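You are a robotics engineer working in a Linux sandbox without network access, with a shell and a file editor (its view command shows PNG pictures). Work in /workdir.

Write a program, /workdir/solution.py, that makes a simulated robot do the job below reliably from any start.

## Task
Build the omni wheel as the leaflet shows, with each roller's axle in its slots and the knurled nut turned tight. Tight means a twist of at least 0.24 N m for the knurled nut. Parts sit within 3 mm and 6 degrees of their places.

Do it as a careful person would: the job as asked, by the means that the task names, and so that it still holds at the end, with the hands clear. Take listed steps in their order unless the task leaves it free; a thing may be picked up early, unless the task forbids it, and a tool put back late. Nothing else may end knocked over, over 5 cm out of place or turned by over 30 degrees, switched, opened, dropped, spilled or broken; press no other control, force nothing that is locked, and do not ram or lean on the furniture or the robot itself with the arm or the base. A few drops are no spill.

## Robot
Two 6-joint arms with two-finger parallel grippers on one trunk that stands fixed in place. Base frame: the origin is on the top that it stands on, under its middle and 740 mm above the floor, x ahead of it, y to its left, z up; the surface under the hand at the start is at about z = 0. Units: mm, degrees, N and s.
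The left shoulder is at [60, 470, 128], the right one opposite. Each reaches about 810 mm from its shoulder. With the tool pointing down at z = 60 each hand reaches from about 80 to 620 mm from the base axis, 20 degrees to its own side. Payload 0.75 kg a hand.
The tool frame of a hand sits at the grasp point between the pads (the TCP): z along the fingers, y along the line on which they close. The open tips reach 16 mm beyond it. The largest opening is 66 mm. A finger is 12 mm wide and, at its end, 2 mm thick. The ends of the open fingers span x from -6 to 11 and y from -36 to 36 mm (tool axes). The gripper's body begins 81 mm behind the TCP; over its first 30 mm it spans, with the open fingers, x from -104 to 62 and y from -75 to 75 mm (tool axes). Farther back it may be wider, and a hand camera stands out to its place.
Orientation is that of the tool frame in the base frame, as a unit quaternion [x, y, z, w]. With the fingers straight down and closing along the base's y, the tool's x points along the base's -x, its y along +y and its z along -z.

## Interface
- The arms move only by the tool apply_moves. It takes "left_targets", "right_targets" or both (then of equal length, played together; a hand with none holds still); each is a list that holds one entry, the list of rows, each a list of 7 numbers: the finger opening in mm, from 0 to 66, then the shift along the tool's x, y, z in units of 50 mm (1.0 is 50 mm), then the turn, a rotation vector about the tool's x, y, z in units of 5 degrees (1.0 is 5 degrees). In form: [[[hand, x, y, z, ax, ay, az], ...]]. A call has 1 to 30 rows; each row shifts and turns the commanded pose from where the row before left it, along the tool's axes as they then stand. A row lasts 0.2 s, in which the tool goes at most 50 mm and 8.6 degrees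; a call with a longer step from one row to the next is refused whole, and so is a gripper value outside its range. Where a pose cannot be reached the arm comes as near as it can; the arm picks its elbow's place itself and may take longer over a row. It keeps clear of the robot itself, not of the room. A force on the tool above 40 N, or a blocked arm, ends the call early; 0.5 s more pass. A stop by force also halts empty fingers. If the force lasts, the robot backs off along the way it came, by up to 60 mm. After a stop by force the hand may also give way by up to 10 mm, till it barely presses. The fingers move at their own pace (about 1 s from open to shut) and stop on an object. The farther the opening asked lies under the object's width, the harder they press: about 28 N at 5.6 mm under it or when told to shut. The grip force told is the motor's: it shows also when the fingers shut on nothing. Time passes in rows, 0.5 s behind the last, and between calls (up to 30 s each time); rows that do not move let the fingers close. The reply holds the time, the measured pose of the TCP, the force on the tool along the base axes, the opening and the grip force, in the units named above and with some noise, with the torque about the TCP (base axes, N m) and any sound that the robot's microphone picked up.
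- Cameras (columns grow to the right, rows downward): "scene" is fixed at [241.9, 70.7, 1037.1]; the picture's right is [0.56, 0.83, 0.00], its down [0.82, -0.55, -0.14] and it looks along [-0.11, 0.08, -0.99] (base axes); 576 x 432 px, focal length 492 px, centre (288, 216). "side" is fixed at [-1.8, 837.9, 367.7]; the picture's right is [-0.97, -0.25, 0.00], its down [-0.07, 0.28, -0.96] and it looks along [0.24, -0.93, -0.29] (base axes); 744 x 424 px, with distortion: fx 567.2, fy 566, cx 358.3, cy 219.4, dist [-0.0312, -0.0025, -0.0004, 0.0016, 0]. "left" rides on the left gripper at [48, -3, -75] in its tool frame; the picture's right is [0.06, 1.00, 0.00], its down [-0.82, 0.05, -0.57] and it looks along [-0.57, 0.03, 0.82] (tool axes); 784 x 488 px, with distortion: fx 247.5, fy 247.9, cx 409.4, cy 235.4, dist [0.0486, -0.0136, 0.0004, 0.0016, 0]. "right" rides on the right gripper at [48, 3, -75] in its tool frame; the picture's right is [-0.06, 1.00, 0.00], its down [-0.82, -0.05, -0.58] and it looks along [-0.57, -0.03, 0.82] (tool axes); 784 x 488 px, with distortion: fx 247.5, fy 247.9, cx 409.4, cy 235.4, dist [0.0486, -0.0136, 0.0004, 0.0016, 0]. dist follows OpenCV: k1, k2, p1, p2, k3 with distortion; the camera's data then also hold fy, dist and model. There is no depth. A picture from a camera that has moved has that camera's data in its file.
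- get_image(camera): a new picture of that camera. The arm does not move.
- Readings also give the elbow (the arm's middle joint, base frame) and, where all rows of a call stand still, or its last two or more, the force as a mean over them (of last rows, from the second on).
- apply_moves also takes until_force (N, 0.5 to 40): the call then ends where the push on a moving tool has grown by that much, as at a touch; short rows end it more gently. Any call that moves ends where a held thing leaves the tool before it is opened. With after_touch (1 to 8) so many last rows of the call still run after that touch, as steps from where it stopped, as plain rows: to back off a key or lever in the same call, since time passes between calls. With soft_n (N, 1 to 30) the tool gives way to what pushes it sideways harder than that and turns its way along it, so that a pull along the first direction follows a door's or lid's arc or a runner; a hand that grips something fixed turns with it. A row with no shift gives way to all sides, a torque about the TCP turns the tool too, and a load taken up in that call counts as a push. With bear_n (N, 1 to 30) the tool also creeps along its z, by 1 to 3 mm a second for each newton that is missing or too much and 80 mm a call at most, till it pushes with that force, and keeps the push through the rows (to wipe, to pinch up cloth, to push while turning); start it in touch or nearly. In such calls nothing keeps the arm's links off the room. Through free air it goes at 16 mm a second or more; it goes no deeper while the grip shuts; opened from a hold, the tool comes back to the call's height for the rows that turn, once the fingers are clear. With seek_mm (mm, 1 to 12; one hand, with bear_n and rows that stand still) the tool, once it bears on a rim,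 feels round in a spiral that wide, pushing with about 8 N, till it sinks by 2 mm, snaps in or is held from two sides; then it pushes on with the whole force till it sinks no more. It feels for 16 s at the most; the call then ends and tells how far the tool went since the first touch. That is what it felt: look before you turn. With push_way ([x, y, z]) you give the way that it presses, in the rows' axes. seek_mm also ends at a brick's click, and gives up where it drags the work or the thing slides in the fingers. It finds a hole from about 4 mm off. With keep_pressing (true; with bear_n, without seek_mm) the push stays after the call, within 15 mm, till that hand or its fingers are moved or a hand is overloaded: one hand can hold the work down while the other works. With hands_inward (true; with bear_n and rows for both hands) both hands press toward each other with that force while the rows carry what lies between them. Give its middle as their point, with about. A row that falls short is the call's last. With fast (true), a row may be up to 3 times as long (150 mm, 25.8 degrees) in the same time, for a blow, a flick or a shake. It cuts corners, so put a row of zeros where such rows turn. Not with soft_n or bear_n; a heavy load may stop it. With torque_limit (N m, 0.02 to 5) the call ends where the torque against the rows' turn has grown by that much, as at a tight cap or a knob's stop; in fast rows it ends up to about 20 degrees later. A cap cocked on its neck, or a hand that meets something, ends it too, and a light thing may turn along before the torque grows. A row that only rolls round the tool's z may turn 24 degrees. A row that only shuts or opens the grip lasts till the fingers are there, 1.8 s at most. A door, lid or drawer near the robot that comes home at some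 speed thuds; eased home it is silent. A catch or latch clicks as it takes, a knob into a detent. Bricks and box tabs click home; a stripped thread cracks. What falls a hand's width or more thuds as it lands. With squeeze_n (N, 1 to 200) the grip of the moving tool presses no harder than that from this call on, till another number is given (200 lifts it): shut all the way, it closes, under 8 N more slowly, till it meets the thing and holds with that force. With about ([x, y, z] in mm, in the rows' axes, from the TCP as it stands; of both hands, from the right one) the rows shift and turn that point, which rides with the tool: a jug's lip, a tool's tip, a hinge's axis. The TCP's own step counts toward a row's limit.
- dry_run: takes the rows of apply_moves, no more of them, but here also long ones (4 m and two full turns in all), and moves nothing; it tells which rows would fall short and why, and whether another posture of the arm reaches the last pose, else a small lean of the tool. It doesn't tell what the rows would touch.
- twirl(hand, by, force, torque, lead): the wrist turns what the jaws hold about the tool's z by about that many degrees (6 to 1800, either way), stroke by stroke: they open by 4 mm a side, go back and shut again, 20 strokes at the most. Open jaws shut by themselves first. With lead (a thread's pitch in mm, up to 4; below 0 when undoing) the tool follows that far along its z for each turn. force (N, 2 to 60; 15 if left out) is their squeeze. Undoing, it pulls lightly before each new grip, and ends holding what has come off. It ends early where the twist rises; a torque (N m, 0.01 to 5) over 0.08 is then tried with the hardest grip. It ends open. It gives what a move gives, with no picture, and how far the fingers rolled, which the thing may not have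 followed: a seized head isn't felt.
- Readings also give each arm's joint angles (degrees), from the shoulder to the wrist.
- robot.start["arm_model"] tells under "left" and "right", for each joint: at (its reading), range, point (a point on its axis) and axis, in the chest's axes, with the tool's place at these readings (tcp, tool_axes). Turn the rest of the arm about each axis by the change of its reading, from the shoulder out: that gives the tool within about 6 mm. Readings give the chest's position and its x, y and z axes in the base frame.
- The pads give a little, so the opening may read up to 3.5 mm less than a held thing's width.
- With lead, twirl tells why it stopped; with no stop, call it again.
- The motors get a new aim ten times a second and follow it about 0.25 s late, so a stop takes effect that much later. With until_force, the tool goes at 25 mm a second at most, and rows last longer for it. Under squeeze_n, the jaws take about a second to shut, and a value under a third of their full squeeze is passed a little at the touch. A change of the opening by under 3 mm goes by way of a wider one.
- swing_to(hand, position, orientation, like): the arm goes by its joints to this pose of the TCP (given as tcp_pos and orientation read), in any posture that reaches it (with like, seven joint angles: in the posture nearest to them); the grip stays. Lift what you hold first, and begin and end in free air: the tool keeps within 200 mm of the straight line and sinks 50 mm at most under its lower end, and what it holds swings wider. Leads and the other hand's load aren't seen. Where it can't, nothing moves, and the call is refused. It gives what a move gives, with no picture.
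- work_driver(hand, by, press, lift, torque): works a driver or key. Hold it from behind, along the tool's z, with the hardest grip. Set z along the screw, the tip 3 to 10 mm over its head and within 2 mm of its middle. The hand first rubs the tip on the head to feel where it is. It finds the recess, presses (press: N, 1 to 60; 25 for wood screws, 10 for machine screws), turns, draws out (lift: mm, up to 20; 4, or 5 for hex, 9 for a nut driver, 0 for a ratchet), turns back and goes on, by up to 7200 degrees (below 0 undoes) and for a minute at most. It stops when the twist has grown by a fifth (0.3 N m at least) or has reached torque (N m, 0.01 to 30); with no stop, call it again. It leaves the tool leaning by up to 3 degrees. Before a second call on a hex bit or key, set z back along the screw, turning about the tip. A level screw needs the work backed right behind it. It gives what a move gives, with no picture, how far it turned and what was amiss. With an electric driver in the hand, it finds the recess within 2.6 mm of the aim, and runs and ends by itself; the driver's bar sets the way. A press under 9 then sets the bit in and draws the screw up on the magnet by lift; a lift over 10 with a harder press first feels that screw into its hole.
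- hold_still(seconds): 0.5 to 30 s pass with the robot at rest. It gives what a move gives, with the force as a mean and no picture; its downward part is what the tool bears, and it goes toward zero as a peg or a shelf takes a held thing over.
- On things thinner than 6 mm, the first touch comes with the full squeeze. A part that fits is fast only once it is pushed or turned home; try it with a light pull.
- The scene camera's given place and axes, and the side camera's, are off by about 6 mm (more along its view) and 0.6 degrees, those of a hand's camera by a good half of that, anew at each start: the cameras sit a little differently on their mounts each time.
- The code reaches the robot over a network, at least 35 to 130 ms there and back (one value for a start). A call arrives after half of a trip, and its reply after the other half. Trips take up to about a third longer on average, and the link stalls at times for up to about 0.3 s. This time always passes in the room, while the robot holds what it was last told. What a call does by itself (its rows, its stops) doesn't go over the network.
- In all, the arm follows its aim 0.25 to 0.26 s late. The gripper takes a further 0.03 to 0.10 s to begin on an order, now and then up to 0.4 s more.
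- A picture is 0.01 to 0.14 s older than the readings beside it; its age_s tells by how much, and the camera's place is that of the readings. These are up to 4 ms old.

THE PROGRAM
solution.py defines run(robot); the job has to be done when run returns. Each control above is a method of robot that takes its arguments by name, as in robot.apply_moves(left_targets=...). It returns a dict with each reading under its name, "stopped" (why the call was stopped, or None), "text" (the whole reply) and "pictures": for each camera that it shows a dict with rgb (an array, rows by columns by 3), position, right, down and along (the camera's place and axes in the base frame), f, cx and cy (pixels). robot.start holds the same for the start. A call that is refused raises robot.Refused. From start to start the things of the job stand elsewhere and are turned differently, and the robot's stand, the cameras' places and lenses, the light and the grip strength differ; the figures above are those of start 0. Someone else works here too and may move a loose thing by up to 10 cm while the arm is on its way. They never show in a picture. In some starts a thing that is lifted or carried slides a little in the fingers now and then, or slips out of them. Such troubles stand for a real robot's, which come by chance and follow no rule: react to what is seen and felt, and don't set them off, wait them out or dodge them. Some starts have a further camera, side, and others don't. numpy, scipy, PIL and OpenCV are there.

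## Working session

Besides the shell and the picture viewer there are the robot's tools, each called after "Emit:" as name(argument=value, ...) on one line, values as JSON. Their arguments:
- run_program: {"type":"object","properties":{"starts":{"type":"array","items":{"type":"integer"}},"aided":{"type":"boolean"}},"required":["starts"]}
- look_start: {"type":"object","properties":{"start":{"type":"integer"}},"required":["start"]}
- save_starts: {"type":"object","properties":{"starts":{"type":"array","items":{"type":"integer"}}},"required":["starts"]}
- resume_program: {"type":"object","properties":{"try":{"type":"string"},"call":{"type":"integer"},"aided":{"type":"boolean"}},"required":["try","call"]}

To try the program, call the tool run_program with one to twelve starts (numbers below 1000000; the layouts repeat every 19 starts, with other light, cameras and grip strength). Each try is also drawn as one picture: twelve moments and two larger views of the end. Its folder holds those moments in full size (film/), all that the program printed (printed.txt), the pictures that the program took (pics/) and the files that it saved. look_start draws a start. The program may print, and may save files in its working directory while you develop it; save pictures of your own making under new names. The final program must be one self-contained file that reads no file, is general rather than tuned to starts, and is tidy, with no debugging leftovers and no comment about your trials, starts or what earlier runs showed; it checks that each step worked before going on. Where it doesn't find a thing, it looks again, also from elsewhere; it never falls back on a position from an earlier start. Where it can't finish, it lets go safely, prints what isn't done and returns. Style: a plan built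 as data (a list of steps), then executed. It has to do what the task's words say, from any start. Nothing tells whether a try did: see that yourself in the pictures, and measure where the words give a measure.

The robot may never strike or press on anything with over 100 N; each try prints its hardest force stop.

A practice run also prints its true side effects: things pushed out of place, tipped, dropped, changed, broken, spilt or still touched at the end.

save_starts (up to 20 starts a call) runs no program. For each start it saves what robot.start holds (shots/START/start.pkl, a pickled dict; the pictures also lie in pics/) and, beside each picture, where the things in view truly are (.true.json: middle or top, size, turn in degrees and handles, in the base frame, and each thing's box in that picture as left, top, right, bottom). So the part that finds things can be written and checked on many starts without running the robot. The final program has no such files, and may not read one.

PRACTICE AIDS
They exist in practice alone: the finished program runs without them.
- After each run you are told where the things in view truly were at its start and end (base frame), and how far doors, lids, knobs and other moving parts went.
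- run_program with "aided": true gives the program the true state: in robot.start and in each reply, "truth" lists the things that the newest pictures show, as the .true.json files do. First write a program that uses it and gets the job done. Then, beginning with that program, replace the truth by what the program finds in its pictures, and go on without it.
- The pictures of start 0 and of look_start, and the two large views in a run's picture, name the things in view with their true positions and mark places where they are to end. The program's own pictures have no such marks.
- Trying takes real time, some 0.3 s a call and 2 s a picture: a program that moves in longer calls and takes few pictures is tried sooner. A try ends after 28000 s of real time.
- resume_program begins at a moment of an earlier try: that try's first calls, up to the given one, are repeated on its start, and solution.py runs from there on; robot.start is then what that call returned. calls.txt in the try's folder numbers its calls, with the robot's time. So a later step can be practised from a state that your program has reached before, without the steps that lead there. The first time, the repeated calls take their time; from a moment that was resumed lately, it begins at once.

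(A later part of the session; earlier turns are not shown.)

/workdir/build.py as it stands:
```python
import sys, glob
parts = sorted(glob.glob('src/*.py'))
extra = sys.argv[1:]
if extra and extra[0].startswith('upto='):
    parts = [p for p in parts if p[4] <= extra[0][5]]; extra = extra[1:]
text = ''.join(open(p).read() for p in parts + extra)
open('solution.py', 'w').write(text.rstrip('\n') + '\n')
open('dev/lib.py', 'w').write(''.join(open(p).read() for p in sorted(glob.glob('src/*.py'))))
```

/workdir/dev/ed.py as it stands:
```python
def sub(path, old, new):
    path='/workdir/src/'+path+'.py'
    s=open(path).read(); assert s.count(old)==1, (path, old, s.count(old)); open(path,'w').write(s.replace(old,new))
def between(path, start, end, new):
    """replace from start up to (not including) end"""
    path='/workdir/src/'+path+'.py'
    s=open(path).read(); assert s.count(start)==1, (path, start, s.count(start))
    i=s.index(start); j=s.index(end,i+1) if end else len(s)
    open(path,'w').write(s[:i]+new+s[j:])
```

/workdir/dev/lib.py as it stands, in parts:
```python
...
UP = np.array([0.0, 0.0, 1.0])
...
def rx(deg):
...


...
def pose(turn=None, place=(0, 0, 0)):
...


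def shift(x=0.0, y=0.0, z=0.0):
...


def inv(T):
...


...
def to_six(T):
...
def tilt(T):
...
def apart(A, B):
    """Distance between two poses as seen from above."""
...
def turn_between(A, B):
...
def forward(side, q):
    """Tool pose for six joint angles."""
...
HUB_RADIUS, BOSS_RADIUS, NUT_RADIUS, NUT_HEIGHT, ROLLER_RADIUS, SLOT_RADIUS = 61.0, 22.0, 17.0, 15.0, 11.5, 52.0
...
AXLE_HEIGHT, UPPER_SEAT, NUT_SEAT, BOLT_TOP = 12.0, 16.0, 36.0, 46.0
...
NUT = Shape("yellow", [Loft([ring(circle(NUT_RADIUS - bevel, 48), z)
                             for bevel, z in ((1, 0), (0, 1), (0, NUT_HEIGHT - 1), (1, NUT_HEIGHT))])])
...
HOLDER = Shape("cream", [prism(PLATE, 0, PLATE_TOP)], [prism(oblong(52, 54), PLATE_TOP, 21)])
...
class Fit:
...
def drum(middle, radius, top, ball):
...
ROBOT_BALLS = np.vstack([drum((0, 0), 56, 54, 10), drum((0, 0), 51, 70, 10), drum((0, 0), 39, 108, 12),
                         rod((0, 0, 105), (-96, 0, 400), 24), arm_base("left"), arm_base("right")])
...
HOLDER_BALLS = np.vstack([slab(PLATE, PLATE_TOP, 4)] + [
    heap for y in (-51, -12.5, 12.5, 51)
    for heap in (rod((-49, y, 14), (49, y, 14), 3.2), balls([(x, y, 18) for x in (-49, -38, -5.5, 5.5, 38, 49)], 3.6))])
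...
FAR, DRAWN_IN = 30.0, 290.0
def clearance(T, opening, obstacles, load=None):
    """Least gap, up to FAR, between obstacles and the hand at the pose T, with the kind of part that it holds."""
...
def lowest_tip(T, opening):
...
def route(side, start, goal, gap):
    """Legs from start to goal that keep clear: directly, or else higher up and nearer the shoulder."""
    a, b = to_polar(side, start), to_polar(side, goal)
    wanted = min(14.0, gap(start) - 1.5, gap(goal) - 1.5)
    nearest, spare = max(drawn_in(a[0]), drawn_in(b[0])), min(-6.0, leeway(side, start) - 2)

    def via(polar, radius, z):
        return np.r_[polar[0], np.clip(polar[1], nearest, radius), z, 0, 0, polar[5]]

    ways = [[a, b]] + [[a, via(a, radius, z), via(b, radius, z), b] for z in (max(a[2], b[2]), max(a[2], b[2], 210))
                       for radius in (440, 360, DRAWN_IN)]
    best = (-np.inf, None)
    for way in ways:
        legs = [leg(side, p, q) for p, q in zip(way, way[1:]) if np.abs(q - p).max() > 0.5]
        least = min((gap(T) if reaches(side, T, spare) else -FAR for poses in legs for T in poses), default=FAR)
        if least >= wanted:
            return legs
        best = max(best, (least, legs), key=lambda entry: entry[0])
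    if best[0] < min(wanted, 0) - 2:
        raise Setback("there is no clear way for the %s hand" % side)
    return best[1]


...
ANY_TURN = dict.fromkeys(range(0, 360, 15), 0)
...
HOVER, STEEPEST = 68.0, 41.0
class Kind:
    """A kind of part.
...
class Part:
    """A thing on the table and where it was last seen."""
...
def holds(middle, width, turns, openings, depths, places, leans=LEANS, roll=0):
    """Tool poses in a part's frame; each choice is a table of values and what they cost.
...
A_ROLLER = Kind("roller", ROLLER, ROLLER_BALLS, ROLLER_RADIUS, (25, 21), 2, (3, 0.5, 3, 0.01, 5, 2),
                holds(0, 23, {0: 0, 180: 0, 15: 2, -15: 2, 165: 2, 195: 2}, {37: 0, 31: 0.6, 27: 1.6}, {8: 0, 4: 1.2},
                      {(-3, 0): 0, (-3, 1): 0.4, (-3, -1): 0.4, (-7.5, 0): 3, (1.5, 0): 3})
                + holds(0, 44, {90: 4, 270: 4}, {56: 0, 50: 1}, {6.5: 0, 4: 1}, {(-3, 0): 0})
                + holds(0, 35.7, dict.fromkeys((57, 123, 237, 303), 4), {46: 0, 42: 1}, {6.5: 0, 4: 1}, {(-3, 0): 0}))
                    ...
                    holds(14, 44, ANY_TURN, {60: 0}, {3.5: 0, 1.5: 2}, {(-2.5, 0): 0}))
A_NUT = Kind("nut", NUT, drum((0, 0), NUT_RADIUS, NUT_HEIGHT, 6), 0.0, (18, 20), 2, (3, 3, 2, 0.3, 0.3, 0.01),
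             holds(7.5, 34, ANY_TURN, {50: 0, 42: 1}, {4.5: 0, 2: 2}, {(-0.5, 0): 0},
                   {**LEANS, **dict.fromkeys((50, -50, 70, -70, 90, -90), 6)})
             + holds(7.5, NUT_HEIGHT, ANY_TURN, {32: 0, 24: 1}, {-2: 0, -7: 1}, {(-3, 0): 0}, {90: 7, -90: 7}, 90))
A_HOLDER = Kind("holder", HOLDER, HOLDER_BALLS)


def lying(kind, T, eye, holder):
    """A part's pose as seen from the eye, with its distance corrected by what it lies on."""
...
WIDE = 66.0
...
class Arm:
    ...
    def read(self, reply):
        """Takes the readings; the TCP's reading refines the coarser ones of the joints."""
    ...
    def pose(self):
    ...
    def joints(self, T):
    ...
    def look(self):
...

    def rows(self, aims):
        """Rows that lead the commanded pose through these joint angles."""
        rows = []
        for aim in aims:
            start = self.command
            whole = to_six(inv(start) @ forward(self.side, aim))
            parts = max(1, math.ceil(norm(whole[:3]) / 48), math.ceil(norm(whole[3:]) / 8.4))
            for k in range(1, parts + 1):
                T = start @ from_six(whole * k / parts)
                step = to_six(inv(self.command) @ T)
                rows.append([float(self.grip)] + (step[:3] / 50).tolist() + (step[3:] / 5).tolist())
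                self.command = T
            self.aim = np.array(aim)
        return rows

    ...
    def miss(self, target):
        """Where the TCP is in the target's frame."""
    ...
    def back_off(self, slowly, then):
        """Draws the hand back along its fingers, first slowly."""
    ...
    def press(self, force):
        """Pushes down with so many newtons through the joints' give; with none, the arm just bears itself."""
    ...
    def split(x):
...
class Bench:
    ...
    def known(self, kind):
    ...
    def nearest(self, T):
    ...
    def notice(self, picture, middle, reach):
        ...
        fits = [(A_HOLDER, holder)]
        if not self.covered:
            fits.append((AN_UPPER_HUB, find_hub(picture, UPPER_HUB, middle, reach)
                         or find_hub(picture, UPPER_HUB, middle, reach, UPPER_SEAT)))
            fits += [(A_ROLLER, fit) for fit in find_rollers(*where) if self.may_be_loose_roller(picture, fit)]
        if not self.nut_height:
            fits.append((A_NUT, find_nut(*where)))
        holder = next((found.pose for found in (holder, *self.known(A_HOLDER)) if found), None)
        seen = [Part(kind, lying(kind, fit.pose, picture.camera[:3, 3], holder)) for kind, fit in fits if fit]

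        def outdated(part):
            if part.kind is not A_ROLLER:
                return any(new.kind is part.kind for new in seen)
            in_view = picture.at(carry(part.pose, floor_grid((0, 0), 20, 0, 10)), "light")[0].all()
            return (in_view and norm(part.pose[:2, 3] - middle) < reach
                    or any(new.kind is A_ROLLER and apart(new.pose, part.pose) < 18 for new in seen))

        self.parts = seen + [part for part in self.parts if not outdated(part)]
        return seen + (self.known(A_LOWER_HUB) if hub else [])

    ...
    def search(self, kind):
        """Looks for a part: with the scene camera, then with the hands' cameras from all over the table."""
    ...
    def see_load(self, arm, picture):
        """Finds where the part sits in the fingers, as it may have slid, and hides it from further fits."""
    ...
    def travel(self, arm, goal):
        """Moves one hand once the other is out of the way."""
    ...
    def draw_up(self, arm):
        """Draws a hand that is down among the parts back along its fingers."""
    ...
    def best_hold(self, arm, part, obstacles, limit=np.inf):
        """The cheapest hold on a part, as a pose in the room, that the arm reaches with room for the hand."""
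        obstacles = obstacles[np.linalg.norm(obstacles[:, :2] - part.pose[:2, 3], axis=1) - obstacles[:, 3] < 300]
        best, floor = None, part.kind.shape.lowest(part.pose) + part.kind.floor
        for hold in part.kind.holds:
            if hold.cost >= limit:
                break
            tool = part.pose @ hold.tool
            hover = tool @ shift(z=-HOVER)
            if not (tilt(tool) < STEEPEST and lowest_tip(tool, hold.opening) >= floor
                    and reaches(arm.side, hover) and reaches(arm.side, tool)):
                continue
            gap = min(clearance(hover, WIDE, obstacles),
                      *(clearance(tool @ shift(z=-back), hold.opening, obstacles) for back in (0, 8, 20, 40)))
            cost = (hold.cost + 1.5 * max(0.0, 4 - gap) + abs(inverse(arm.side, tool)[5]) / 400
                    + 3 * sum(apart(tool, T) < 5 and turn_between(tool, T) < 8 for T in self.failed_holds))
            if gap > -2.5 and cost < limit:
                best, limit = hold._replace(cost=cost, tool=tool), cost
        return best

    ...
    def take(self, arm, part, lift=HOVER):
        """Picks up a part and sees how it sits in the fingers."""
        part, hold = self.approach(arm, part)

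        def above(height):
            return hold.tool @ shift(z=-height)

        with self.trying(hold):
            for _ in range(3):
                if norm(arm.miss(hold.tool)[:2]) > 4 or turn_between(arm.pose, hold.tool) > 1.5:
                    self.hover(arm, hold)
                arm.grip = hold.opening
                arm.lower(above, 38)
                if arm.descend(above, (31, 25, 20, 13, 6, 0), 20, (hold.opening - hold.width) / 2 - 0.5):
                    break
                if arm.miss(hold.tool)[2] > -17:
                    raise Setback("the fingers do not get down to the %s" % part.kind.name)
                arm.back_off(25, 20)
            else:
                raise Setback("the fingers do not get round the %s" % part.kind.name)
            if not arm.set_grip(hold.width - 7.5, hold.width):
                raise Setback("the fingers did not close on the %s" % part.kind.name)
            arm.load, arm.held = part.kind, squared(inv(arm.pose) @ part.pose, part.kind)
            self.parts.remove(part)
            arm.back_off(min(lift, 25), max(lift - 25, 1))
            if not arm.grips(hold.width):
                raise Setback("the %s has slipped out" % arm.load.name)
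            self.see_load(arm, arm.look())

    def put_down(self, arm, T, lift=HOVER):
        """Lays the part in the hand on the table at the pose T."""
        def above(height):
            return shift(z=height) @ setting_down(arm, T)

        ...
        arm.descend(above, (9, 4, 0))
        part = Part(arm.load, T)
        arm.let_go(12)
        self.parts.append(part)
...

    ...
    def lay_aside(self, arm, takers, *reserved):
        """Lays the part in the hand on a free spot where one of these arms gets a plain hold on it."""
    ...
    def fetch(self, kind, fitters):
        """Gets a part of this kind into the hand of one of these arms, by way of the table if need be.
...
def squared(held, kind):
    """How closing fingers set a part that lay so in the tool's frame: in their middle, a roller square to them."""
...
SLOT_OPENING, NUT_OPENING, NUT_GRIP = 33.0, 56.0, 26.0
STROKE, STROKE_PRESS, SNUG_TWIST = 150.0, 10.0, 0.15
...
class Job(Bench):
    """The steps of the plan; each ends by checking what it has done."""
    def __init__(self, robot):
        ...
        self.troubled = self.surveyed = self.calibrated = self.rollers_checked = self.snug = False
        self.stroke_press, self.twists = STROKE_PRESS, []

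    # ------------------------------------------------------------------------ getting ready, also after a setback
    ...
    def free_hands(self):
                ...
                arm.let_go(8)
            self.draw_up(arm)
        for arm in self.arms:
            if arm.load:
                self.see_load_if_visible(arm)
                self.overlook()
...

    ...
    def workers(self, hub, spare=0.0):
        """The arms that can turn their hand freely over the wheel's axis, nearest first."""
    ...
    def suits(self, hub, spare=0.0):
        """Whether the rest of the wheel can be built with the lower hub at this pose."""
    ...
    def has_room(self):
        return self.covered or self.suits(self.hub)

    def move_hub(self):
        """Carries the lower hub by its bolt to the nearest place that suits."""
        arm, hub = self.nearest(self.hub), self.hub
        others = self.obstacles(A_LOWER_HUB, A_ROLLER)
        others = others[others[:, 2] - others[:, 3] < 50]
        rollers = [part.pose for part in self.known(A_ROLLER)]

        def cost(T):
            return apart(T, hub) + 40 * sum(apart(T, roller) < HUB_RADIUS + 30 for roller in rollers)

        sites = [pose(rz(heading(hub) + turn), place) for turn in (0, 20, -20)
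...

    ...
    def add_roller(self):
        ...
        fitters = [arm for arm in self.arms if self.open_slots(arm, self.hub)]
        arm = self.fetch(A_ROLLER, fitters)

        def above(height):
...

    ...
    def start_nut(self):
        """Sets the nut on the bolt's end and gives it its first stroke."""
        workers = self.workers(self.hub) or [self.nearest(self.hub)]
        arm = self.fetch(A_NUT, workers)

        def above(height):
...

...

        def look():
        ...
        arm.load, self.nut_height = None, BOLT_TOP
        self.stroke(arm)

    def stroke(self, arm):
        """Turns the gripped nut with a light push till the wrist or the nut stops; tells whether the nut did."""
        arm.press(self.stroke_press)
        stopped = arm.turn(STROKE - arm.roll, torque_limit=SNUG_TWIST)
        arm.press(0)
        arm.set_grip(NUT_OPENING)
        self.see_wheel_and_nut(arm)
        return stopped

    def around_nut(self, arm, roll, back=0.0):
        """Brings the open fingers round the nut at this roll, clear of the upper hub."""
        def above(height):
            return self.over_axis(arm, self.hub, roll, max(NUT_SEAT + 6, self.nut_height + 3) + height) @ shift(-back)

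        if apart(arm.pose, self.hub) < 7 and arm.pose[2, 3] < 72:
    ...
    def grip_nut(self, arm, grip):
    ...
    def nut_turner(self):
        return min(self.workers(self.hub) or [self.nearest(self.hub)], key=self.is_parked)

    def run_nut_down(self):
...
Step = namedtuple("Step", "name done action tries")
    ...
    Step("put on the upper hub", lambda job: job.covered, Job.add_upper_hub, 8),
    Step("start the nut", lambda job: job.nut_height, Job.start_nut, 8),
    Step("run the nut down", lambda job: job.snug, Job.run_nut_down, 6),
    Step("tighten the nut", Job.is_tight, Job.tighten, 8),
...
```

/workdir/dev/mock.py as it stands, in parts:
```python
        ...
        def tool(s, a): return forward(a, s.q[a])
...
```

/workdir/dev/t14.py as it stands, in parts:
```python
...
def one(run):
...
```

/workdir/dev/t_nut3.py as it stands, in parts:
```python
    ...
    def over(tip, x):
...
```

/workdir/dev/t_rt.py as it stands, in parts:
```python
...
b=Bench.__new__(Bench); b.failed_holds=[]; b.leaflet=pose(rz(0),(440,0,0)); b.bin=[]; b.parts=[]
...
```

```bash
cd /workdir && cat src/b_vision.py src/c_search.py
```

```text
# ---------------------------------------------------------------------------- pictures

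def sample(image, uv):
    uv = np.asarray(uv, np.float32)
    return cv2.remap(image, uv[..., 0], uv[..., 1], cv2.INTER_LINEAR, borderMode=cv2.BORDER_REPLICATE)


def disc(size):
    return cv2.getStructuringElement(cv2.MORPH_ELLIPSE, (size, size))


class Picture:
    """A picture with its lens, its camera's pose and a map for each colour of the job."""

    def __init__(self, data, camera=None):
        self.image = data["rgb"].astype(np.float32)
        self.size = np.array(self.image.shape[1::-1])
        self.focal = np.array([data["f"], data.get("fy", data["f"])])
        self.centre = np.array([data["cx"], data["cy"]])
        self.lens = np.array(data.get("dist", np.zeros(5)), float)
        if camera is None:
            axes = np.array([data["right"], data["down"], data["along"]]).T
            camera = pose(Rotation.from_matrix(axes).as_matrix(), data["position"])
        self.camera = camera
        self.hidden = np.zeros(self.image.shape[:2], np.uint8)
        smooth = cv2.GaussianBlur(self.image, (0, 0), 0.7)
        pixels = smooth[::4, ::4].reshape(-1, 3)
        level = pixels.mean(1)
        grey = (level > 0.55 * np.percentile(level, 90)) & (np.ptp(pixels, axis=1) < 0.65 * level)
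        balanced = smooth / np.median(pixels[grey] if grey.any() else pixels + 1, 0)
        red, green, blue = np.log(balanced + 0.05).transpose(2, 0, 1)
        light = balanced.max(2).astype(np.float32)
        colour = ramp(np.abs(blue - red), 0.2, 0.5)
        warm, yellow = ramp(red - blue, 0.25, 0.75), ramp((green - blue) / np.maximum(red - blue, 0.1), 0.62, 0.7)
        dark = ramp(light, 0.68, 0.48)
        self.maps = {"blue": ramp(blue - red, 0.08, 0.38), "orange": warm * (1 - yellow), "yellow": warm * yellow,
                     "black": dark * (1 - colour), "light": light,
                     "cream": ramp((red + green) / 2 - blue, 0.03, 0.09) * (1 - warm) * (1 - dark)}
        self.blackness = (-2.0 * np.log(light + 0.05) - colour).astype(np.float32)

    def pixel(self, points):
        """Pixels of points given in the camera's frame."""
        depth = np.maximum(points[..., 2], 1.0)
        x, y = points[..., 0] / depth, points[..., 1] / depth
        r2 = x * x + y * y
        k1, k2, p1, p2, k3 = self.lens
        r = np.minimum(r2, 4.0)
        gain = 1 + r * (k1 + r * (k2 + r * k3))
        return np.stack([x * gain + 2 * p1 * x * y + p2 * (r2 + 2 * x * x),
                         y * gain + 2 * p2 * x * y + p1 * (r2 + 2 * y * y)], -1) * self.focal + self.centre

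    def project(self, points):
        """Pixels of points in the room, and whether each lies in the picture."""
        local = carry(inv(self.camera), points)
        uv = self.pixel(local)
        return uv, (uv >= 0).all(-1) & (uv <= self.size - 1).all(-1) & (local[..., 2] > 5)

    def at(self, points, *names):
        """Whether a grid of points in the room is in free view, and these maps' values there."""
        uv, seen = self.project(points)
        seen &= sample(self.hidden, uv) == 0
        return [seen] + [sample(self.maps[name], uv) * seen for name in names]

    def hide(self, shape, T, margin=1):
        """Leaves out of all fits what the shape covers at the pose T."""
        self.hidden |= cv2.dilate(shape.mask(self, inv(self.camera) @ T), np.ones((2 * margin + 1,) * 2, np.uint8))


# ---------------------------------------------------------------------------- shapes

class Loft:
    """A solid spanned by rings of equally many corners, each running counter-clockwise."""

    def __init__(self, rings):
        self.corners = V = np.asarray(rings, float)
        W = np.roll(V, -1, 1)
        self.normals = np.cross(W[1:] - V[:-1], V[1:] - W[:-1])
        self.middles = (V[1:] + V[:-1] + W[1:] + W[:-1]) / 4
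        self.caps = [-np.cross(V[0], W[0]).sum(0), np.cross(V[-1], W[-1]).sum(0)]

    def moved(self, T):
        return Loft(carry(T, self.corners))

    def facing(self, eye):
        return np.einsum("ijk,ijk->ij", self.normals, eye - self.middles) > 0

    def rim(self, eye):
        """Both ends of the edges that part faces turned to the eye from faces turned away."""
        V, front = self.corners, self.facing(eye)
        count = V.shape[1]
        caps = [np.full(count, normal @ (eye - V[i, 0]) > 0) for normal, i in zip(self.caps, (0, -1))]
        bands = np.vstack([caps[0], front, caps[1]])
        i, j = np.nonzero(bands[1:] != bands[:-1])
        k, m = np.nonzero(front != np.roll(front, 1, 1))
        a, b = np.vstack([V[i, j], V[k + 1, m]]), np.vstack([V[i, (j + 1) % count], V[k, m]])
        keep = np.r_[bands[1:][i, j], front[k, m]][:, None]
        return np.where(keep, a, b), np.where(keep, b, a)

    def paint(self, picture, T, mask):
        local = carry(T, self.corners)
        if local[..., 2].min() < 3:
            return
        uv = np.round(np.clip(picture.pixel(local), -3000, 3000) * 16).astype(np.int32)
        nxt = np.roll(uv, -1, 1)
        for quad in np.stack([uv[:-1], nxt[:-1], nxt[1:], uv[1:]], 2)[self.facing(inv(T)[:3, 3])]:
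            cv2.fillConvexPoly(mask, quad, 1, cv2.LINE_8, 4)
        for cap in (uv[0], uv[-1]):
            cv2.fillPoly(mask, [cap], 1, cv2.LINE_8, 4)


def ring(xy, z):
    return np.c_[xy, np.full(len(xy), z)]


def prism(xy, low, high):
    return Loft([ring(xy, low), ring(xy, high)])


def circle(radius, count=36, start=0.0):
    angles = np.radians(start + np.arange(count) * 360.0 / count)
    return radius * np.c_[np.cos(angles), np.sin(angles)]


def oblong(x, y):
    return np.array([[-x, -y], [x, -y], [x, y], [-x, y]], float)


def star(half_gap):
    """Outline of a hub from one side of the gap that opens along +x."""
    half = np.array(half_gap, float)
    start = math.asin(half[-1, 1] / HUB_RADIUS)
    angles = np.linspace(start, math.pi / 3 - start, 6)
    sector = np.vstack([half[::-1] * [1, -1], half, HUB_RADIUS * np.c_[np.cos(angles), np.sin(angles)]])
    return np.vstack([sector @ rz(60 * k)[:2, :2].T for k in range(6)])


class Shape:
    """The solids whose outline is fitted, further ones that only hide it, and its colour."""

    def __init__(self, colour, solids, others=()):
        self.colour, self.solids, self.others = colour, list(solids), list(others)
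        self.middle = self.solids[0].corners.mean((0, 1))

    def lowest(self, T):
        return carry(T, self.solids[0].corners)[..., 2].min()

    def mask(self, picture, T):
        """Pixels covered by the shape at the pose T in the camera's frame."""
        mask = np.zeros(picture.size[::-1], np.uint8)
        for solid in self.solids + self.others:
            solid.paint(picture, T, mask)
        return mask


HUB_RADIUS, BOSS_RADIUS, NUT_RADIUS, NUT_HEIGHT, ROLLER_RADIUS, SLOT_RADIUS = 61.0, 22.0, 17.0, 15.0, 11.5, 52.0
# Heights in the built wheel: the axles, the undersides of the upper hub and of the nut, the bolt's end.
AXLE_HEIGHT, UPPER_SEAT, NUT_SEAT, BOLT_TOP = 12.0, 16.0, 36.0, 46.0
GAP = [(25.0, 8.52), (38.5, 15.83)]
SLOT = [(49.6, 15.83), (49.6, 22.7), (54.4, 22.7), (54.4, 15.83)]
ALONG_X = pose(np.array([[0.0, 0, 1], [1, 0, 0], [0, 1, 0]]))

LOWER_HUB = Shape("blue", [prism(star(GAP), 0, 10), prism(star(GAP + SLOT), 10, 14.6)],
                  [prism(circle(14, 6, 30), 14, 23), prism(circle(6.3, 16), 23, BOLT_TOP)])
UPPER_HUB = Shape("orange", [prism(star(GAP), 0, 8.0), prism(circle(BOSS_RADIUS, 48), 8.0, 18.8)])
NUT = Shape("yellow", [Loft([ring(circle(NUT_RADIUS - bevel, 48), z)
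                             for bevel, z in ((1, 0), (0, 1), (0, NUT_HEIGHT - 1), (1, NUT_HEIGHT))])])
ROLLER = Shape("black", [Loft([ring(circle(ROLLER_RADIUS - 1.8 * t * t, 40), 15 * t)
                               for t in np.linspace(-1, 1, 7)]).moved(ALONG_X)],
               [prism(circle(2.4, 12), -22, 22).moved(ALONG_X)])
PLATE, PLATE_TOP = oblong(64, 66), 5.0
HOLDER = Shape("cream", [prism(PLATE, 0, PLATE_TOP)], [prism(oblong(52, 54), PLATE_TOP, 21)])
SHEET = pose(np.array([[0.0, 0, -1], [-1, 0, 0], [0, 1, 0]]) @ rx(-28))
LEAFLET = Shape("cream", [prism(oblong(27, 26) + [u, v], -2, 0).moved(SHEET)
                          for u in np.linspace(-187, 187, 8) for v in np.linspace(22, 276, 6)])
TIP = 16.0


def slot(k):
    """Where the k-th roller belongs, in the lower hub's frame."""
    return pose(rz(60 * k)) @ pose(rz(90), (SLOT_RADIUS, 0, AXLE_HEIGHT))


def with_rollers(shape, slots, z=0.0):
    """The shape, whose underside lies z above the lower hub's, as hidden by the rollers in these slots."""
    body = Loft([ring(circle(radius, 12), x) for x, radius in ((-16, 10.6), (0, 12.5), (16, 10.6))])
    seats = [shift(z=-z) @ slot(k) @ ALONG_X for k in slots]
    return Shape(shape.colour, shape.solids, shape.others + [body.moved(T) for T in seats])


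WHEEL = with_rollers(UPPER_HUB, range(6), UPPER_SEAT)


def fingers(opening):
    """The fingers in the tool's frame; only their ends have a true outline."""
    tip = TIP, [(-1.93, 0), (8, 0), (8, 1.67), (-1.93, 1.67)]
    middle = -20, [(-14.7, 3.46), (12, 3.46), (15.22, 17.24), (-6.7, 17.24)]
    root = -52, [(-28, 4), (17, 4), (22, 34), (-28, 34)]
    carriage = [(-36, 14), (21.5, 14), (21.5, 44), (-36, 44)]

    def lofts(*sections):
        return [Loft([ring((np.array(xy) + [0, opening / 2])[::side] * [1, side], z) for z, xy in sections])
                for side in (1, -1)]

    return Shape("black", lofts(middle, tip), lofts(root, middle) + lofts((-68, carriage), (-36, carriage)))


# ---------------------------------------------------------------------------- fitting shapes to pictures

def outline(picture, T, shape, spacing=2.5):
    """Points of the shape's visible outline, with their pixels and outward directions."""
    a, b = (np.vstack(part) for part in zip(*(solid.rim(inv(T)[:3, 3]) for solid in shape.solids)))
    length = np.linalg.norm(picture.pixel(carry(T, a)) - picture.pixel(carry(T, b)), axis=1)
    ends = np.cumsum(np.minimum(length, 150.0))
    marks = np.arange(spacing / 2, ends[-1], spacing)
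    edge = np.searchsorted(ends, marks)
    points = b[edge] + (a - b)[edge] * ((ends[edge] - marks) / np.minimum(length[edge], 150.0))[:, None]
    uv = picture.pixel(carry(T, points))
    along = picture.pixel(carry(T, points + 0.01 * (b - a)[edge])) - uv
    out = along[:, ::-1] * [-1, 1] / (np.linalg.norm(along, axis=1, keepdims=True) + 1e-12)

    def covered(mask, distance):
        at = np.clip(np.round(uv + distance * out).astype(int), 0, picture.size - 1)
        return mask[at[:, 1], at[:, 0]] > 0

    own = shape.mask(picture, T)
    keep = (uv > 4).all(1) & (uv < picture.size - 5).all(1) & ~covered(own, 1.8) & ~covered(own, 3.5)
    keep &= ~(covered(picture.hidden, -2.5) | covered(picture.hidden, 0) | covered(picture.hidden, 2.5))
    return points[keep], uv[keep], out[keep]


def find_edges(picture, colour, uv, out, reach):
    """How far along each direction the colour ends, and whether it was seen to end."""
    steps = np.arange(-reach - 3, reach + 3.01, 0.5)
    grid = uv[:, None] + steps[None, :, None] * out[:, None]
    across = (out[:, ::-1] * [-1, 1])[:, None]
    rgb = sum(sample(picture.image, grid + k * across) for k in (-1, 0, 1)) / 3
    slope = np.pad(np.linalg.norm(rgb[:, 2:] - rgb[:, :-2], axis=2), ((0, 0), (1, 1)))
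    inside = sample(picture.maps[colour], grid)
    level = sample(picture.blackness, grid) if colour == "black" else inside
    drop = np.pad(np.minimum(level[:, :-8] - level[:, 8:], 1) * (inside[:, :-8] > 0.45), ((0, 0), (4, 4)))
    peak = (slope >= np.roll(slope, 1, 1)) & (slope > np.roll(slope, -1, 1)) & (drop > 0.4)
    score = peak * drop * np.sqrt(np.minimum(slope, 25)) * np.exp(-0.5 * (steps / (0.8 * reach)) ** 2)
    rows, best = np.arange(len(uv)), score.argmax(1).clip(1, len(steps) - 2)
    before, top, after = (slope[rows, best + k] for k in (-1, 0, 1))
    return steps[best] + 0.25 * (before - after) / np.minimum(before - 2 * top + after, -1e-6), score[rows, best] > 0


class Fit:
    """A shape's pose in the room, how many outline points agree and what share they are."""

    def __init__(self, T, count=0, share=0.0):
        self.pose, self.count, self.share = T, count, share

    def good(self, count, share):
        return self.count >= count and self.share >= share


def fit_shape(picture, shape, guess, doubt, reaches=(10, 7, 4, 3, 2), prior=None):
    """Moves the shape from the guess till its outline lies on the picture's edges.

    doubt: how far the shape may lie from the prior (else the guess), along and about its own axes.
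    """
    T = inv(picture.camera) @ guess
    anchor = inv(inv(picture.camera) @ (guess if prior is None else prior))
    stiffness = 1 / np.asarray(doubt, float) ** 2
    for reach in reaches:
        points, uv, out = outline(picture, T, shape)
        total = len(points)
        if total < 8:
            return Fit(guess)
        offset, seen = find_edges(picture, shape.colour, uv, out, reach)
        if seen.sum() < 8:
            return Fit(guess)
        points, edges, out = points[seen], (uv + out * offset[:, None])[seen], out[seen]
        noise = max(reach / 5, 0.4)
        for _ in range(4):
            uv = picture.pixel(carry(T, points))
            miss = ((edges - uv) * out).sum(1)
            J = np.stack([((picture.pixel(carry(T @ probe, points)) - uv) * out).sum(1) for probe in PROBES], 1) * 100
            weight = 1 / (noise * (1 + (miss / (1.5 * noise)) ** 2)) ** 2
            H = J.T @ (J * weight[:, None]) + np.diag(stiffness)
            T = T @ from_six(np.linalg.solve(H, J.T @ (weight * miss) - stiffness * to_six(anchor @ T)))
    count = int((np.abs(miss) < 0.9).sum())
    return Fit(picture.camera @ T, count, count / total)


PROBES = [from_six(0.01 * axis) for axis in np.eye(6)]


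def fit_near(picture, shape, guess, doubt, slack):
    """Fits an outline that lies within slack of the guess; from afar, height and tilt are taken as guessed."""
    distance = norm(picture.camera[:3, 3] - guess[:3, 3])
    if distance > 450:
        doubt = np.array(doubt) * [1, 1, 0, 0, 0, 1] + 0.01
    reach = float(np.clip(slack * picture.focal[0] / distance, 3, 14))
    return fit_shape(picture, shape, guess, doubt, np.round(np.geomspace(reach, 2, 2 + int(reach ** 0.5))))


def best_guess(picture, shape, guess, others):
    """Of the poses `others`, all near the guess, the one whose outline best parts the colour from the rest."""
    points, _, out = outline(picture, inv(picture.camera) @ guess, shape, 4.0)
    if not len(points):
        return guess
    uv = picture.project(np.stack([carry(T, points) for T in others]))[0]
    colour = picture.maps[shape.colour]
    return others[int((sample(colour, uv - 2.5 * out) - sample(colour, uv + 2.5 * out)).sum(1).argmax())]


# ---------------------------------------------------------------------------- finding things

CELL = 2.0
TABLE_MIDDLE, TABLE_REACH = (260.0, 0.0), 460.0
# The leaflet's figures: place on the sheet, half width, half height, colour.
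FIGURES = [(-136, 198, 54, 46, "blue"), (138, 207, 42, 36, "orange"), (-136, 42, 58, 30, "orange"),
           (0, 73, 60, 50, "orange"), (138, 66, 52, 52, "orange")]
NUT_TILTS = [(0, 0)] + [(turn, 50) for turn in range(0, 360, 60)] + [(turn, 90) for turn in range(0, 180, 45)]


def floor_grid(middle, reach, z, cell=CELL):
    span = np.arange(-int(reach / cell), int(reach / cell) + 1) * cell
    x, y = np.meshgrid(middle[0] + span, middle[1] + span)
    return np.stack([x, y, np.full_like(x, z)], -1)


def filled(corners, half, cell=CELL):
    """A polygon as a square mask with its origin in the middle."""
    mask = np.zeros((2 * half + 1,) * 2, np.uint8)
    return cv2.fillPoly(mask, [np.round((corners / cell + half) * 16).astype(np.int32)], 1, cv2.LINE_8, 4)


def match_outline(picture, colour, corners, z, yaws, middle, reach):
    """Level pose and score (1 at best) of the outline that fits the colour best within reach of middle."""
    half = int(np.linalg.norm(corners, axis=1).max() / CELL) + 5
    floor = floor_grid(middle, reach + half * CELL, z)
    seen, top, black = picture.at(floor, colour, "black")
    rest = (1 - top) * (1 - 0.7 * black) * seen
    best = (None, -np.inf)
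    for yaw in yaws:
        turned = (corners @ rz(yaw)[:2, :2].T).astype(np.float32)
        inner = filled(turned, half)
        outer = cv2.dilate(filled(cv2.convexHull(turned), half), disc(9)) > cv2.dilate(inner, disc(3))
        score = (cv2.matchTemplate(top - 0.5 * rest, inner.astype(np.float32), cv2.TM_CCORR)
                 - cv2.matchTemplate(top, outer.astype(np.float32), cv2.TM_CCORR)) / inner.sum()
        _, value, _, (i, j) = cv2.minMaxLoc(score)
        if value > best[1]:
            best = (pose(rz(yaw), floor[j + half, i + half] * [1, 1, 0]), value)
    return best


def find_hub(picture, shape, middle, reach, z=0.0):
    """Fit of a hub whose underside lies about z above the table."""
    top = z + shape.solids[0].corners[-1, 0, 2]
    guess, score = match_outline(picture, shape.colour, star(GAP), top, range(0, 60, 4), middle, reach)
    if score < 0.2:
        return None
    fit = fit_near(picture, shape, shift(z=z) @ guess, (15, 15, 15, 6, 6, 6), 9)
    return fit if fit.good(30, 0.5) or fit.good(140, 0.4) else None


def find_holder(picture, middle, reach):
    """Fit of the roller holder, with its x along the rails."""
    guess, score = match_outline(picture, "cream", oblong(65, 65), PLATE_TOP, range(0, 90, 5), middle, reach)
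    if score < 0.3:
        return None
    seen, light = picture.at(carry(guess, floor_grid((0, 0), 48, 12, 1.0)), "light")
    across, along = (np.abs(np.diff(cv2.medianBlur(light, 3), axis=axis))[~np.diff(seen, axis=axis)].sum()
                     for axis in (0, 1))
    fit = fit_near(picture, HOLDER, guess @ pose(rz(0 if across > along else 90)), (6, 6, 3, 0.5, 0.5, 4), 7)
    return fit if fit.good(30, 0.45) else None


def lumps(mask, floor, least):
    """Middles of the mask's lumps that are at least so wide, widest first."""
    depth = cv2.GaussianBlur(cv2.distanceTransform(mask.astype(np.uint8), cv2.DIST_L2, 5), (0, 0), 1.5) * CELL
    places = []
    while depth.max() > least / 2 and len(places) < 40:
        j, i = np.unravel_index(depth.argmax(), depth.shape)
        places.append(floor[j, i])
        cv2.circle(depth, (int(i), int(j)), int(15 / CELL), 0, -1)
    return places


def wide_patches(mask, width):
    """The parts of a mask that span more than this width."""
    _, labels, stats, _ = cv2.connectedComponentsWithStats(mask.astype(np.uint8))
    return (stats[:, 2:4].max(1) * CELL > width)[labels] & mask


def fit_roller(picture, place):
    """Fit of a roller near a place: level, or else propped up at one end, as it may come to lie after a fall."""
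    best = max((fit_near(picture, ROLLER, pose(rz(yaw), place), (8, 8, 4, 0.01, 4, 25), 5) for yaw in range(0, 180, 45)),
               key=lambda fit: fit.count)
    eye, least = picture.camera[:3, 3], max(best.share + 0.12, 0.76)
    for yaw, pitch in itertools.product(range(0, 360, 45), (25, 55) if least < 0.87 and norm(place - eye) < 300 else ()):
        guess = pose(rz(yaw) @ ry(pitch), at_height(eye, place, 20))
        fit = fit_near(picture, ROLLER, guess, (8, 8, 6, 0.01, 20, 25), 5)
        if fit.good(max(best.count, 35), least):
            turn = rz(heading(fit.pose)) @ ry(-math.degrees(math.asin(fit.pose[2, 0])))
            best, least = Fit(pose(turn, fit.pose[:3, 3]), fit.count, fit.share), fit.share
    return best


def find_rollers(picture, middle, reach):
    """Fits of the rollers within reach of middle, best first."""
    floor = floor_grid(middle, reach + 30, 13.0)
    seen, light, black = picture.at(floor, "light", "black")
    light[~seen] = np.median(light[seen]) if seen.any() else 1.0
    dark = (light < 0.6 * cv2.morphologyEx(light, cv2.MORPH_CLOSE, disc(27))) & (black > 0.3)
    dark = cv2.morphologyEx(dark.astype(np.uint8), cv2.MORPH_OPEN, disc(7)) > 0
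    fits = [fit_roller(picture, place) for place in lumps(dark & ~wide_patches(dark, 150), floor, 12)]
    kept = []
    for fit in sorted(fits, key=lambda fit: -fit.share):
        if fit.good(6, 0.5) and all(apart(fit.pose, other.pose) > 15 for other in kept):
            kept.append(fit)
    return kept


def light_round(picture, T):
    """What share of the ground round a roller at the pose T is seen to be light."""
    grid = floor_grid((0, 0), 30, 0)
    x, y = np.abs(grid[..., :2]).transpose(2, 0, 1)
    return (picture.at(carry(T, grid), "light")[1] > 0.65)[((x > 22) | (y > 18)) & (y <= 26)].mean()


def nut_at(middle, turn, lean):
    return pose(rz(turn) @ rx(lean), middle) @ shift(z=-NUT_HEIGHT / 2)


def find_nut(picture, middle, reach):
    """Fit of the nut: level on the table, or else higher up and tilted, as it may come to lie after a fall."""
    floor = floor_grid(middle, reach + 60, NUT_HEIGHT / 2)
    yellow = picture.at(floor, "yellow")[1] > 0.4
    yellow = cv2.morphologyEx((yellow & ~wide_patches(yellow, 95)).astype(np.uint8), cv2.MORPH_CLOSE, disc(9))
    places, eye = lumps(yellow, floor, 13)[:4], picture.camera[:3, 3]
    best = max((fit_near(picture, NUT, nut_at(place, 0, 0), (10, 10, 8, 2, 2, 0.01), 6) for place in places),
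               key=lambda fit: fit.share * fit.good(8, 0), default=Fit(None))
    least = max(best.share + 0.1, 0.6)
    for place, z, (turn, lean) in itertools.product(places if least < 0.95 else (), (15, 34, 52), NUT_TILTS):
        fit = fit_near(picture, NUT, nut_at(at_height(eye, place, z), turn, lean), (10, 10, 10, 25, 25, 0.01), 7)
        if fit.good(10, least):
            x, y, _ = fit.pose[:3, 2] * np.sign(fit.pose[2, 2])
            turn = math.degrees(math.atan2(x, -y))
            best = Fit(nut_at(carry(fit.pose, UP * NUT_HEIGHT / 2), turn, tilt(fit.pose)), fit.count, fit.share)
            least = fit.share
    return best if best.good(8, 0.45) else None


def find_bin(picture):
    """Points along the edge of the table's area that the yellow bin may stand on."""
    reach = TABLE_REACH + 200
    floor = floor_grid(TABLE_MIDDLE, reach, 0.0)
    foot = picture.at(floor, "yellow")[1] > 0.4
    foot = cv2.morphologyEx(wide_patches(foot, 75).astype(np.uint8), cv2.MORPH_CLOSE, disc(25))
    seen, yellow, black = picture.at(floor_grid(TABLE_MIDDLE, reach, 60.0), "yellow", "black")
    area = cv2.morphologyEx(foot & (~seen | (yellow + black > 0.4)), cv2.MORPH_OPEN, disc(7))
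    edges = cv2.findContours(area, cv2.RETR_EXTERNAL, cv2.CHAIN_APPROX_NONE)[0]
    return [floor[j, i, :2] for edge in edges for i, j in edge[::9, 0]]


def find_leaflet(picture):
    """Pose of the middle of the leaflet's foot, from the colours of its figures."""
    marks = []
    for u, v, wide, high, colour in FIGURES:
        marks += [(u + x * wide, v + y * high, colour) for radius in (0.35, 0.85) for x, y in circle(radius, 9)]
        marks += [(u + x * (wide + 10), v + y * (high + 10), "paper") for x, y in circle(1, 12)]
    points = carry(SHEET, [(u, v, 0) for u, v, _ in marks])
    inked = {name: cv2.GaussianBlur(picture.maps[name], (0, 0), 2.0) for name in ("blue", "orange")}
    inked["paper"] = -(inked["blue"] + inked["orange"])
    names = np.array([name for _, _, name in marks])

    def best_around(x, y, yaw, spans, steps):
        best = (-np.inf,)
        places = floor_grid((x, y), spans[0], 0.0, steps[0]).reshape(-1, 1, 3)
        for turn in yaw + np.arange(-spans[1], spans[1] + 0.1, steps[1]):
            uv, seen = picture.project(places + points @ rz(turn).T)
            score = sum((sample(ink, uv[:, names == name]) * seen[:, names == name]).sum(1) for name, ink in inked.items())
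            best = max(best, (score.max(), *places[score.argmax(), 0, :2], turn))
        return best

    score, x, y, yaw = best_around(*best_around(450, 0, 0, (250, 24), (10, 6))[1:], (12, 6), (2, 1.5))
    return pose(rz(yaw), (x, y, 0)) if score > 22 else None
```

```bash
cd /workdir && cp -r src /tmp/src_ctx8_start && cat > /tmp/e1.py <<'EOF'
import sys; sys.path.insert(0,'dev')
from ed import *
# 1 routes
between('d_room','    ways = [[a, b]] + [[a, via','    best = (-np.inf, None)','''    def out(polar):
        return np.r_[polar[0], max(polar[1], nearest), polar[2:]]

    ways = [[a, b]] + [[a, c, via(a, radius, z), via(b, radius, z), d, b]
                       for c, d in ((a, b), (out(a), b), (a, out(b)), (out(a), out(b)))
                       for z in (max(a[2], b[2]), max(a[2], b[2], 210)) for radius in (440, 360, DRAWN_IN)]
''')
# 2 body check
sub('e_arm','''    def rows(self, aims):''','''    def row(self, T):
        """The row from the commanded pose to this one."""
        step = to_six(inv(self.command) @ T)
        return [float(self.grip)] + (step[:3] / 50).tolist() + (step[3:] / 5).tolist()

    def is_let_go_to(self, T):
        """Near its own body, the robot is asked whether it would take the tool to a pose."""
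        if clearance(T, WIDE, ROBOT_BALLS) >= FAR:
            return True
        rows = [self.row(forward(self.side, self.joints(T)))]
        return "no clear posture" not in self.robot.dry_run(**{self.side + "_targets": [rows]})["text"]

    def rows(self, aims):''')
sub('e_arm','''                step = to_six(inv(self.command) @ T)
                rows.append([float(self.grip)] + (step[:3] / 50).tolist() + (step[3:] / 5).tolist())
''','''                rows.append(self.row(T))
''')
sub('f_bench','''            if not (tilt(tool) < STEEPEST and lowest_tip(tool, hold.opening) >= floor
''','''            if not (tool[2, 2] < 0 and tilt(tool) < STEEPEST and lowest_tip(tool, hold.opening) >= floor
''')
sub('f_bench','''                    + 3 * sum(apart(tool, T) < 5 and turn_between(tool, T) < 8 for T in self.failed_holds))
            if gap > -2.5 and cost < limit:
''','''                    + sum(max(0.0, 4 - turn_between(tool, T) / 10) for T in self.failed_holds if apart(tool, T) < 12))
            if gap > -2.5 and cost < limit and arm.is_let_go_to(tool):
''')
sub('f_bench','''                if arm.miss(hold.tool)[2] > -17:
''','''                if arm.lost or arm.miss(hold.tool)[2] > -17:
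''')
# 3 cramped
sub('g_job','''        self.stroke_press, self.twists = STROKE_PRESS, []
''','''        self.upturned, self.cramped, self.stroke_press, self.twists = False, 0, STROKE_PRESS, []
''')
sub('g_job','''        return self.covered or self.suits(self.hub)
''','''        return self.covered or self.cramped < 2 and self.suits(self.hub)

    def rollers_at_hub(self):
        return [part for part in self.known(A_ROLLER) if apart(part.pose, self.hub) < HUB_RADIUS + 10]
''')
sub('g_job','''        """Carries the lower hub by its bolt to the nearest place that suits."""
        arm, hub = self.nearest(self.hub), self.hub
''','''        """Carries the lower hub by its bolt to the nearest place that suits, away from rollers caught at it."""
        arm, hub, self.cramped = self.nearest(self.hub), self.hub, 0
''')
sub('g_job','''        rollers = [part.pose for part in self.known(A_ROLLER)]

        def cost(T):
            return apart(T, hub) + 40 * sum(apart(T, roller) < HUB_RADIUS + 30 for roller in rollers)
''','''        rollers = self.known(A_ROLLER) + 9 * self.rollers_at_hub()

        def cost(T):
            return apart(T, hub) + 40 * sum(apart(T, part.pose) < HUB_RADIUS + 30 for part in rollers)
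''')
sub('g_job','''        arm = self.fetch(A_ROLLER, fitters)
''','''        self.cramped += bool(self.rollers_at_hub())
        arm, self.cramped = self.fetch(A_ROLLER, fitters), 0
''')
# 5 nearest worker
sub('g_job','''        return min(self.workers(self.hub) or [self.nearest(self.hub)], key=self.is_parked)
''','''        return next(iter(self.workers(self.hub)), self.nearest(self.hub))
''')
sub('g_job','''            self.draw_up(arm)
            arm.grip = WIDE
            self.travel(arm, above(45))
''','''            for hand in self.arms:
                self.draw_up(hand)
            arm.grip = WIDE
            self.travel(arm, above(45))
''')
EOF
python3 /tmp/e1.py && python3 build.py && cd dev && (time python3 t_rt.py 1 400 12) 2>&1 | tail -18
```

```text
[(('foot', 'ok'), 186), (('leaflet', 'ok'), 75), (('pole', 'ok'), 83), (('pole', 'out'), 1)]
pole roller [73. 63.] -77 out [-89. 368.  76.  -7. -29. 166.] 11

real	0m30.909s
user	0m30.864s
sys	0m0.080s
```

```bash
cd /workdir && cat > /tmp/e2.py <<'EOF'
import sys; sys.path.insert(0,'dev')
from ed import *
between('d_room','A_NUT = Kind(','A_HOLDER = ','''A_NUT = Kind("nut", NUT, drum((0, 0), NUT_RADIUS, NUT_HEIGHT, 6), 0.0, (18, 20), 2, (3, 3, 2, 0.3, 0.3, 0.01),
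             holds(7.5, 34, ANY_TURN, {50: 0, 42: 1}, {4.5: 0, 2: 2}, {(-0.5, 0): 0})
             + holds(7.5, 34, ANY_TURN, {50: 0, 42: 1}, {4.5: 0, 2.8: 1}, {(-3, 0): 0},
                     dict.fromkeys((50, -50, 70, -70, 90, -90, 140, -140), 6))
             + holds(7.5, NUT_HEIGHT, ANY_TURN, {32: 0, 24: 1}, {-2: 0, -7: 1}, {(-3, 0): 0}, {90: 7, -90: 7}, 90))
''')
sub('d_room','''A_HOLDER = Kind("holder", HOLDER, HOLDER_BALLS)
''','''A_HOLDER = Kind("holder", HOLDER, HOLDER_BALLS)
NUT_TURNED_OVER = pose(rx(180), NUT_HEIGHT * UP)
''')
sub('f_bench','''        seen = [Part(kind, lying(kind, fit.pose, picture.camera[:3, 3], holder)) for kind, fit in fits if fit]
''','''        seen = [Part(kind, lying(kind, fit.pose, picture.camera[:3, 3], holder)) for kind, fit in fits if fit]
        # The nut looks the same from both sides; which is its top is known only from before.
        for new, old in itertools.product(seen, self.known(A_NUT)):
            if new.kind is A_NUT and new.pose[:3, 2] @ old.pose[:3, 2] < -0.5:
                new.pose = new.pose @ NUT_TURNED_OVER
''')
sub('f_bench','''        part = Part(arm.load, T)
''','''        part = Part(arm.load, above(0) @ arm.held)
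''')
sub('g_job','''        workers = self.workers(self.hub) or [self.nearest(self.hub)]
        arm = self.fetch(A_NUT, workers)
''','''        workers = self.workers(self.hub) or [self.nearest(self.hub)]
        arm, self.upturned = self.fetch(A_NUT, workers), False
''')
sub('g_job','''        self.stroke(arm)

    def stroke(self, arm):''','''        self.stroke(arm)
        self.upturned = self.nut_height < BOLT_TOP - 6

    def take_nut_off(self):
        """A nut that has fallen on its top slides down the bolt without taking the thread; it has to be turned over."""
        arm = self.nut_turner()
        self.around_nut(arm, 0)
        self.grip_nut(arm, NUT_GRIP)
        arm.load, arm.held = A_NUT, squared(inv(arm.pose) @ self.hub @ shift(z=self.nut_height), A_NUT)
        self.nut_height = None
        arm.back_off(25, 25)
        self.see_load(arm, arm.look())
        nut = self.lay_aside(arm, self.arms)
        nut.pose = nut.pose @ NUT_TURNED_OVER

    def stroke(self, arm):''')
sub('h_plan','''    Step("start the nut", lambda job: job.nut_height, Job.start_nut, 8),
''','''    Step("start the nut", lambda job: job.nut_height, Job.start_nut, 14),
    Step("get the nut the right way up", lambda job: not job.upturned, Job.take_nut_off, 3),
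''')
EOF
python3 /tmp/e2.py && python3 build.py && python3 dev/names.py; grep -n "nut_height\|see_nut" runs/035_start81/trace.txt | head -20
```

```text
undefined set()
unused ['_', 'run'] set()
attrs? []
long [1485, 1520]
426:309   549     see_nut None true [([388.0, -88.0, 8.0], -138.0, 0)]
487:352   620     see_nut None true [([379.0, -93.0, 8.0], 172.0, 180)]
552:402   694       see_nut 35.9 true [([262.0, -81.0, 44.0], 49.0, 180)]
557:404   698       see_nut 35.9 true [([262.0, -81.0, 44.0], 49.0, 180)]
565:411   706       see_nut 36.1 true [([262.0, -81.0, 44.0], 49.0, 180)]
573:417   716       see_nut 35.9 true [([259.0, -86.0, 44.0], 110.0, 180)]
577:419   720       see_nut 36.1 true [([259.0, -86.0, 44.0], 110.0, 180)]
585:426   728       see_nut 36.1 true [([259.0, -86.0, 44.0], 110.0, 180)]
593:432   739       see_nut 36.1 true [([264.0, -89.0, 44.0], 169.0, 180)]
598:436   746       see_nut 34.9 true [([264.0, -89.0, 44.0], 169.0, 180)]
606:442   753       see_nut 35.7 true [([264.0, -89.0, 44.0], 169.0, 180)]
641:480   826     see_nut 35.9 true [([263.0, -91.0, 44.0], 117.0, 180)]
647:482   828       see_nut 35.8 true [([263.0, -91.0, 44.0], 117.0, 180)]
655:489   837       see_nut 35.8 true [([263.0, -91.0, 44.0], 117.0, 180)]
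690:527   907     see_nut 35.8 true [([264.0, -91.0, 44.0], 65.0, 180)]
696:529   908       see_nut 35.9 true [([264.0, -91.0, 44.0], 65.0, 180)]
704:536   917       see_nut 35.9 true [([264.0, -91.0, 44.0], 65.0, 180)]
739:574   987     see_nut 36.1 true [([263.0, -91.0, 44.0], 10.0, 180)]
745:576   988       see_nut 35.9 true [([263.0, -91.0, 44.0], 10.0, 180)]
753:583   996       see_nut 35.9 true [([263.0, -91.0, 44.0], 10.0, 180)]
```

```bash
cd /workdir && cat > /tmp/e3.py <<'EOF'
import sys; sys.path.insert(0,'dev')
from ed import *
sub('g_job','''        arm, self.upturned = self.fetch(A_NUT, workers), False
''','''        arm, self.strokes = self.fetch(A_NUT, workers), 0
''')
sub('g_job','''        self.upturned = self.nut_height < BOLT_TOP - 6

    def take_nut_off(self):
        """A nut that has fallen on its top slides down the bolt without taking the thread; it has to be turned over."""
''','''
    def nut_is_threaded(self):
        """A nut that is upside down slides along the bolt, farther than its strokes would take it."""
        return self.nut_height > BOLT_TOP - 4.5 - 1.5 * self.strokes

    def take_nut_off(self):
        """Lays the nut on the table, to be turned over from there."""
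''')
sub('g_job','''        arm.press(self.stroke_press)
''','''        self.strokes += 1
        arm.press(self.stroke_press)
''')
sub('g_job','''        self.upturned, self.cramped, self.stroke_press, self.twists = False, 0, STROKE_PRESS, []
''','''        self.cramped, self.strokes, self.stroke_press, self.twists = 0, 0, STROKE_PRESS, []
''')
sub('h_plan','lambda job: not job.upturned','Job.nut_is_threaded')
EOF
python3 /tmp/e3.py && python3 build.py && python3 dev/names.py
python3 - <<'EOF'
import glob,re
for f in sorted(glob.glob('/workdir/runs/03[125]_*/trace.txt')):
    L=open(f).read().split('\n'); out=[];inn=False
    for l in L:
        if re.match(r'\s*\d+\s+\d+\s+stroke',l): inn=True
        m=re.search(r'see_nut (\S+)',l)
        if m and inn: out.append(m.group(1)); inn=False
    print(f.split('/')[-2][:11],' '.join(out[:9]),end=' | ')
EOF
```

```text
undefined set()
unused ['_', 'run'] set()
attrs? []
long [1485, 1520]
031_start60 43.5 42.2 40.7 39.0 37.8 36.2 35.5 | 031_start63 43.9 42.3 40.9 39.4 38.6 37.7 36.4 35.4 35.4 | 032_start58  | 032_start59  | 032_start64 43.6 42.2 40.6 39.2 37.7 36.2 35.3 | 032_start65 43.5 42.2 40.7 39.2 37.7 36.1 35.3 35.5 | 032_start66 43.7 42.3 40.7 39.2 37.8 36.2 35.4 | 032_start68 43.7 42.1 40.8 39.3 37.8 36.3 35.6 | 032_start69  | 032_start71 43.7 42.3 40.9 39.4 37.8 36.4 35.5 | 032_start72 44.1 42.6 41.3 39.7 38.3 37.3 35.7 35.6 | 032_start73 44.0 42.6 41.3 39.8 38.3 36.9 36.0 | 032_start74 43.9 43.4 42.7 41.3 39.7 38.3 36.8 35.9 36.0 | 032_start75  | 035_start76  | 035_start77 43.7 42.3 40.8 39.4 37.8 36.3 35.6 | 035_start78 44.2 42.8 41.4 39.7 38.2 36.9 35.6 35.8 | 035_start79 43.8 42.3 41.0 39.4 38.0 36.4 35.5 | 035_start80 43.6 42.2 40.8 39.3 37.8 36.5 35.7 | 035_start81 35.9 35.9 36.1 | 035_start82 43.6 42.2 40.6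 39.2 37.7 36.3 35.5 | 035_start83 43.5 42.2 40.7 39.3 37.8 36.4 35.5 | 035_start84  | 035_start85  | 035_start86  | 035_start87 43.9 42.4 40.8 39.4 38.0 36.5 35.7 | 
```

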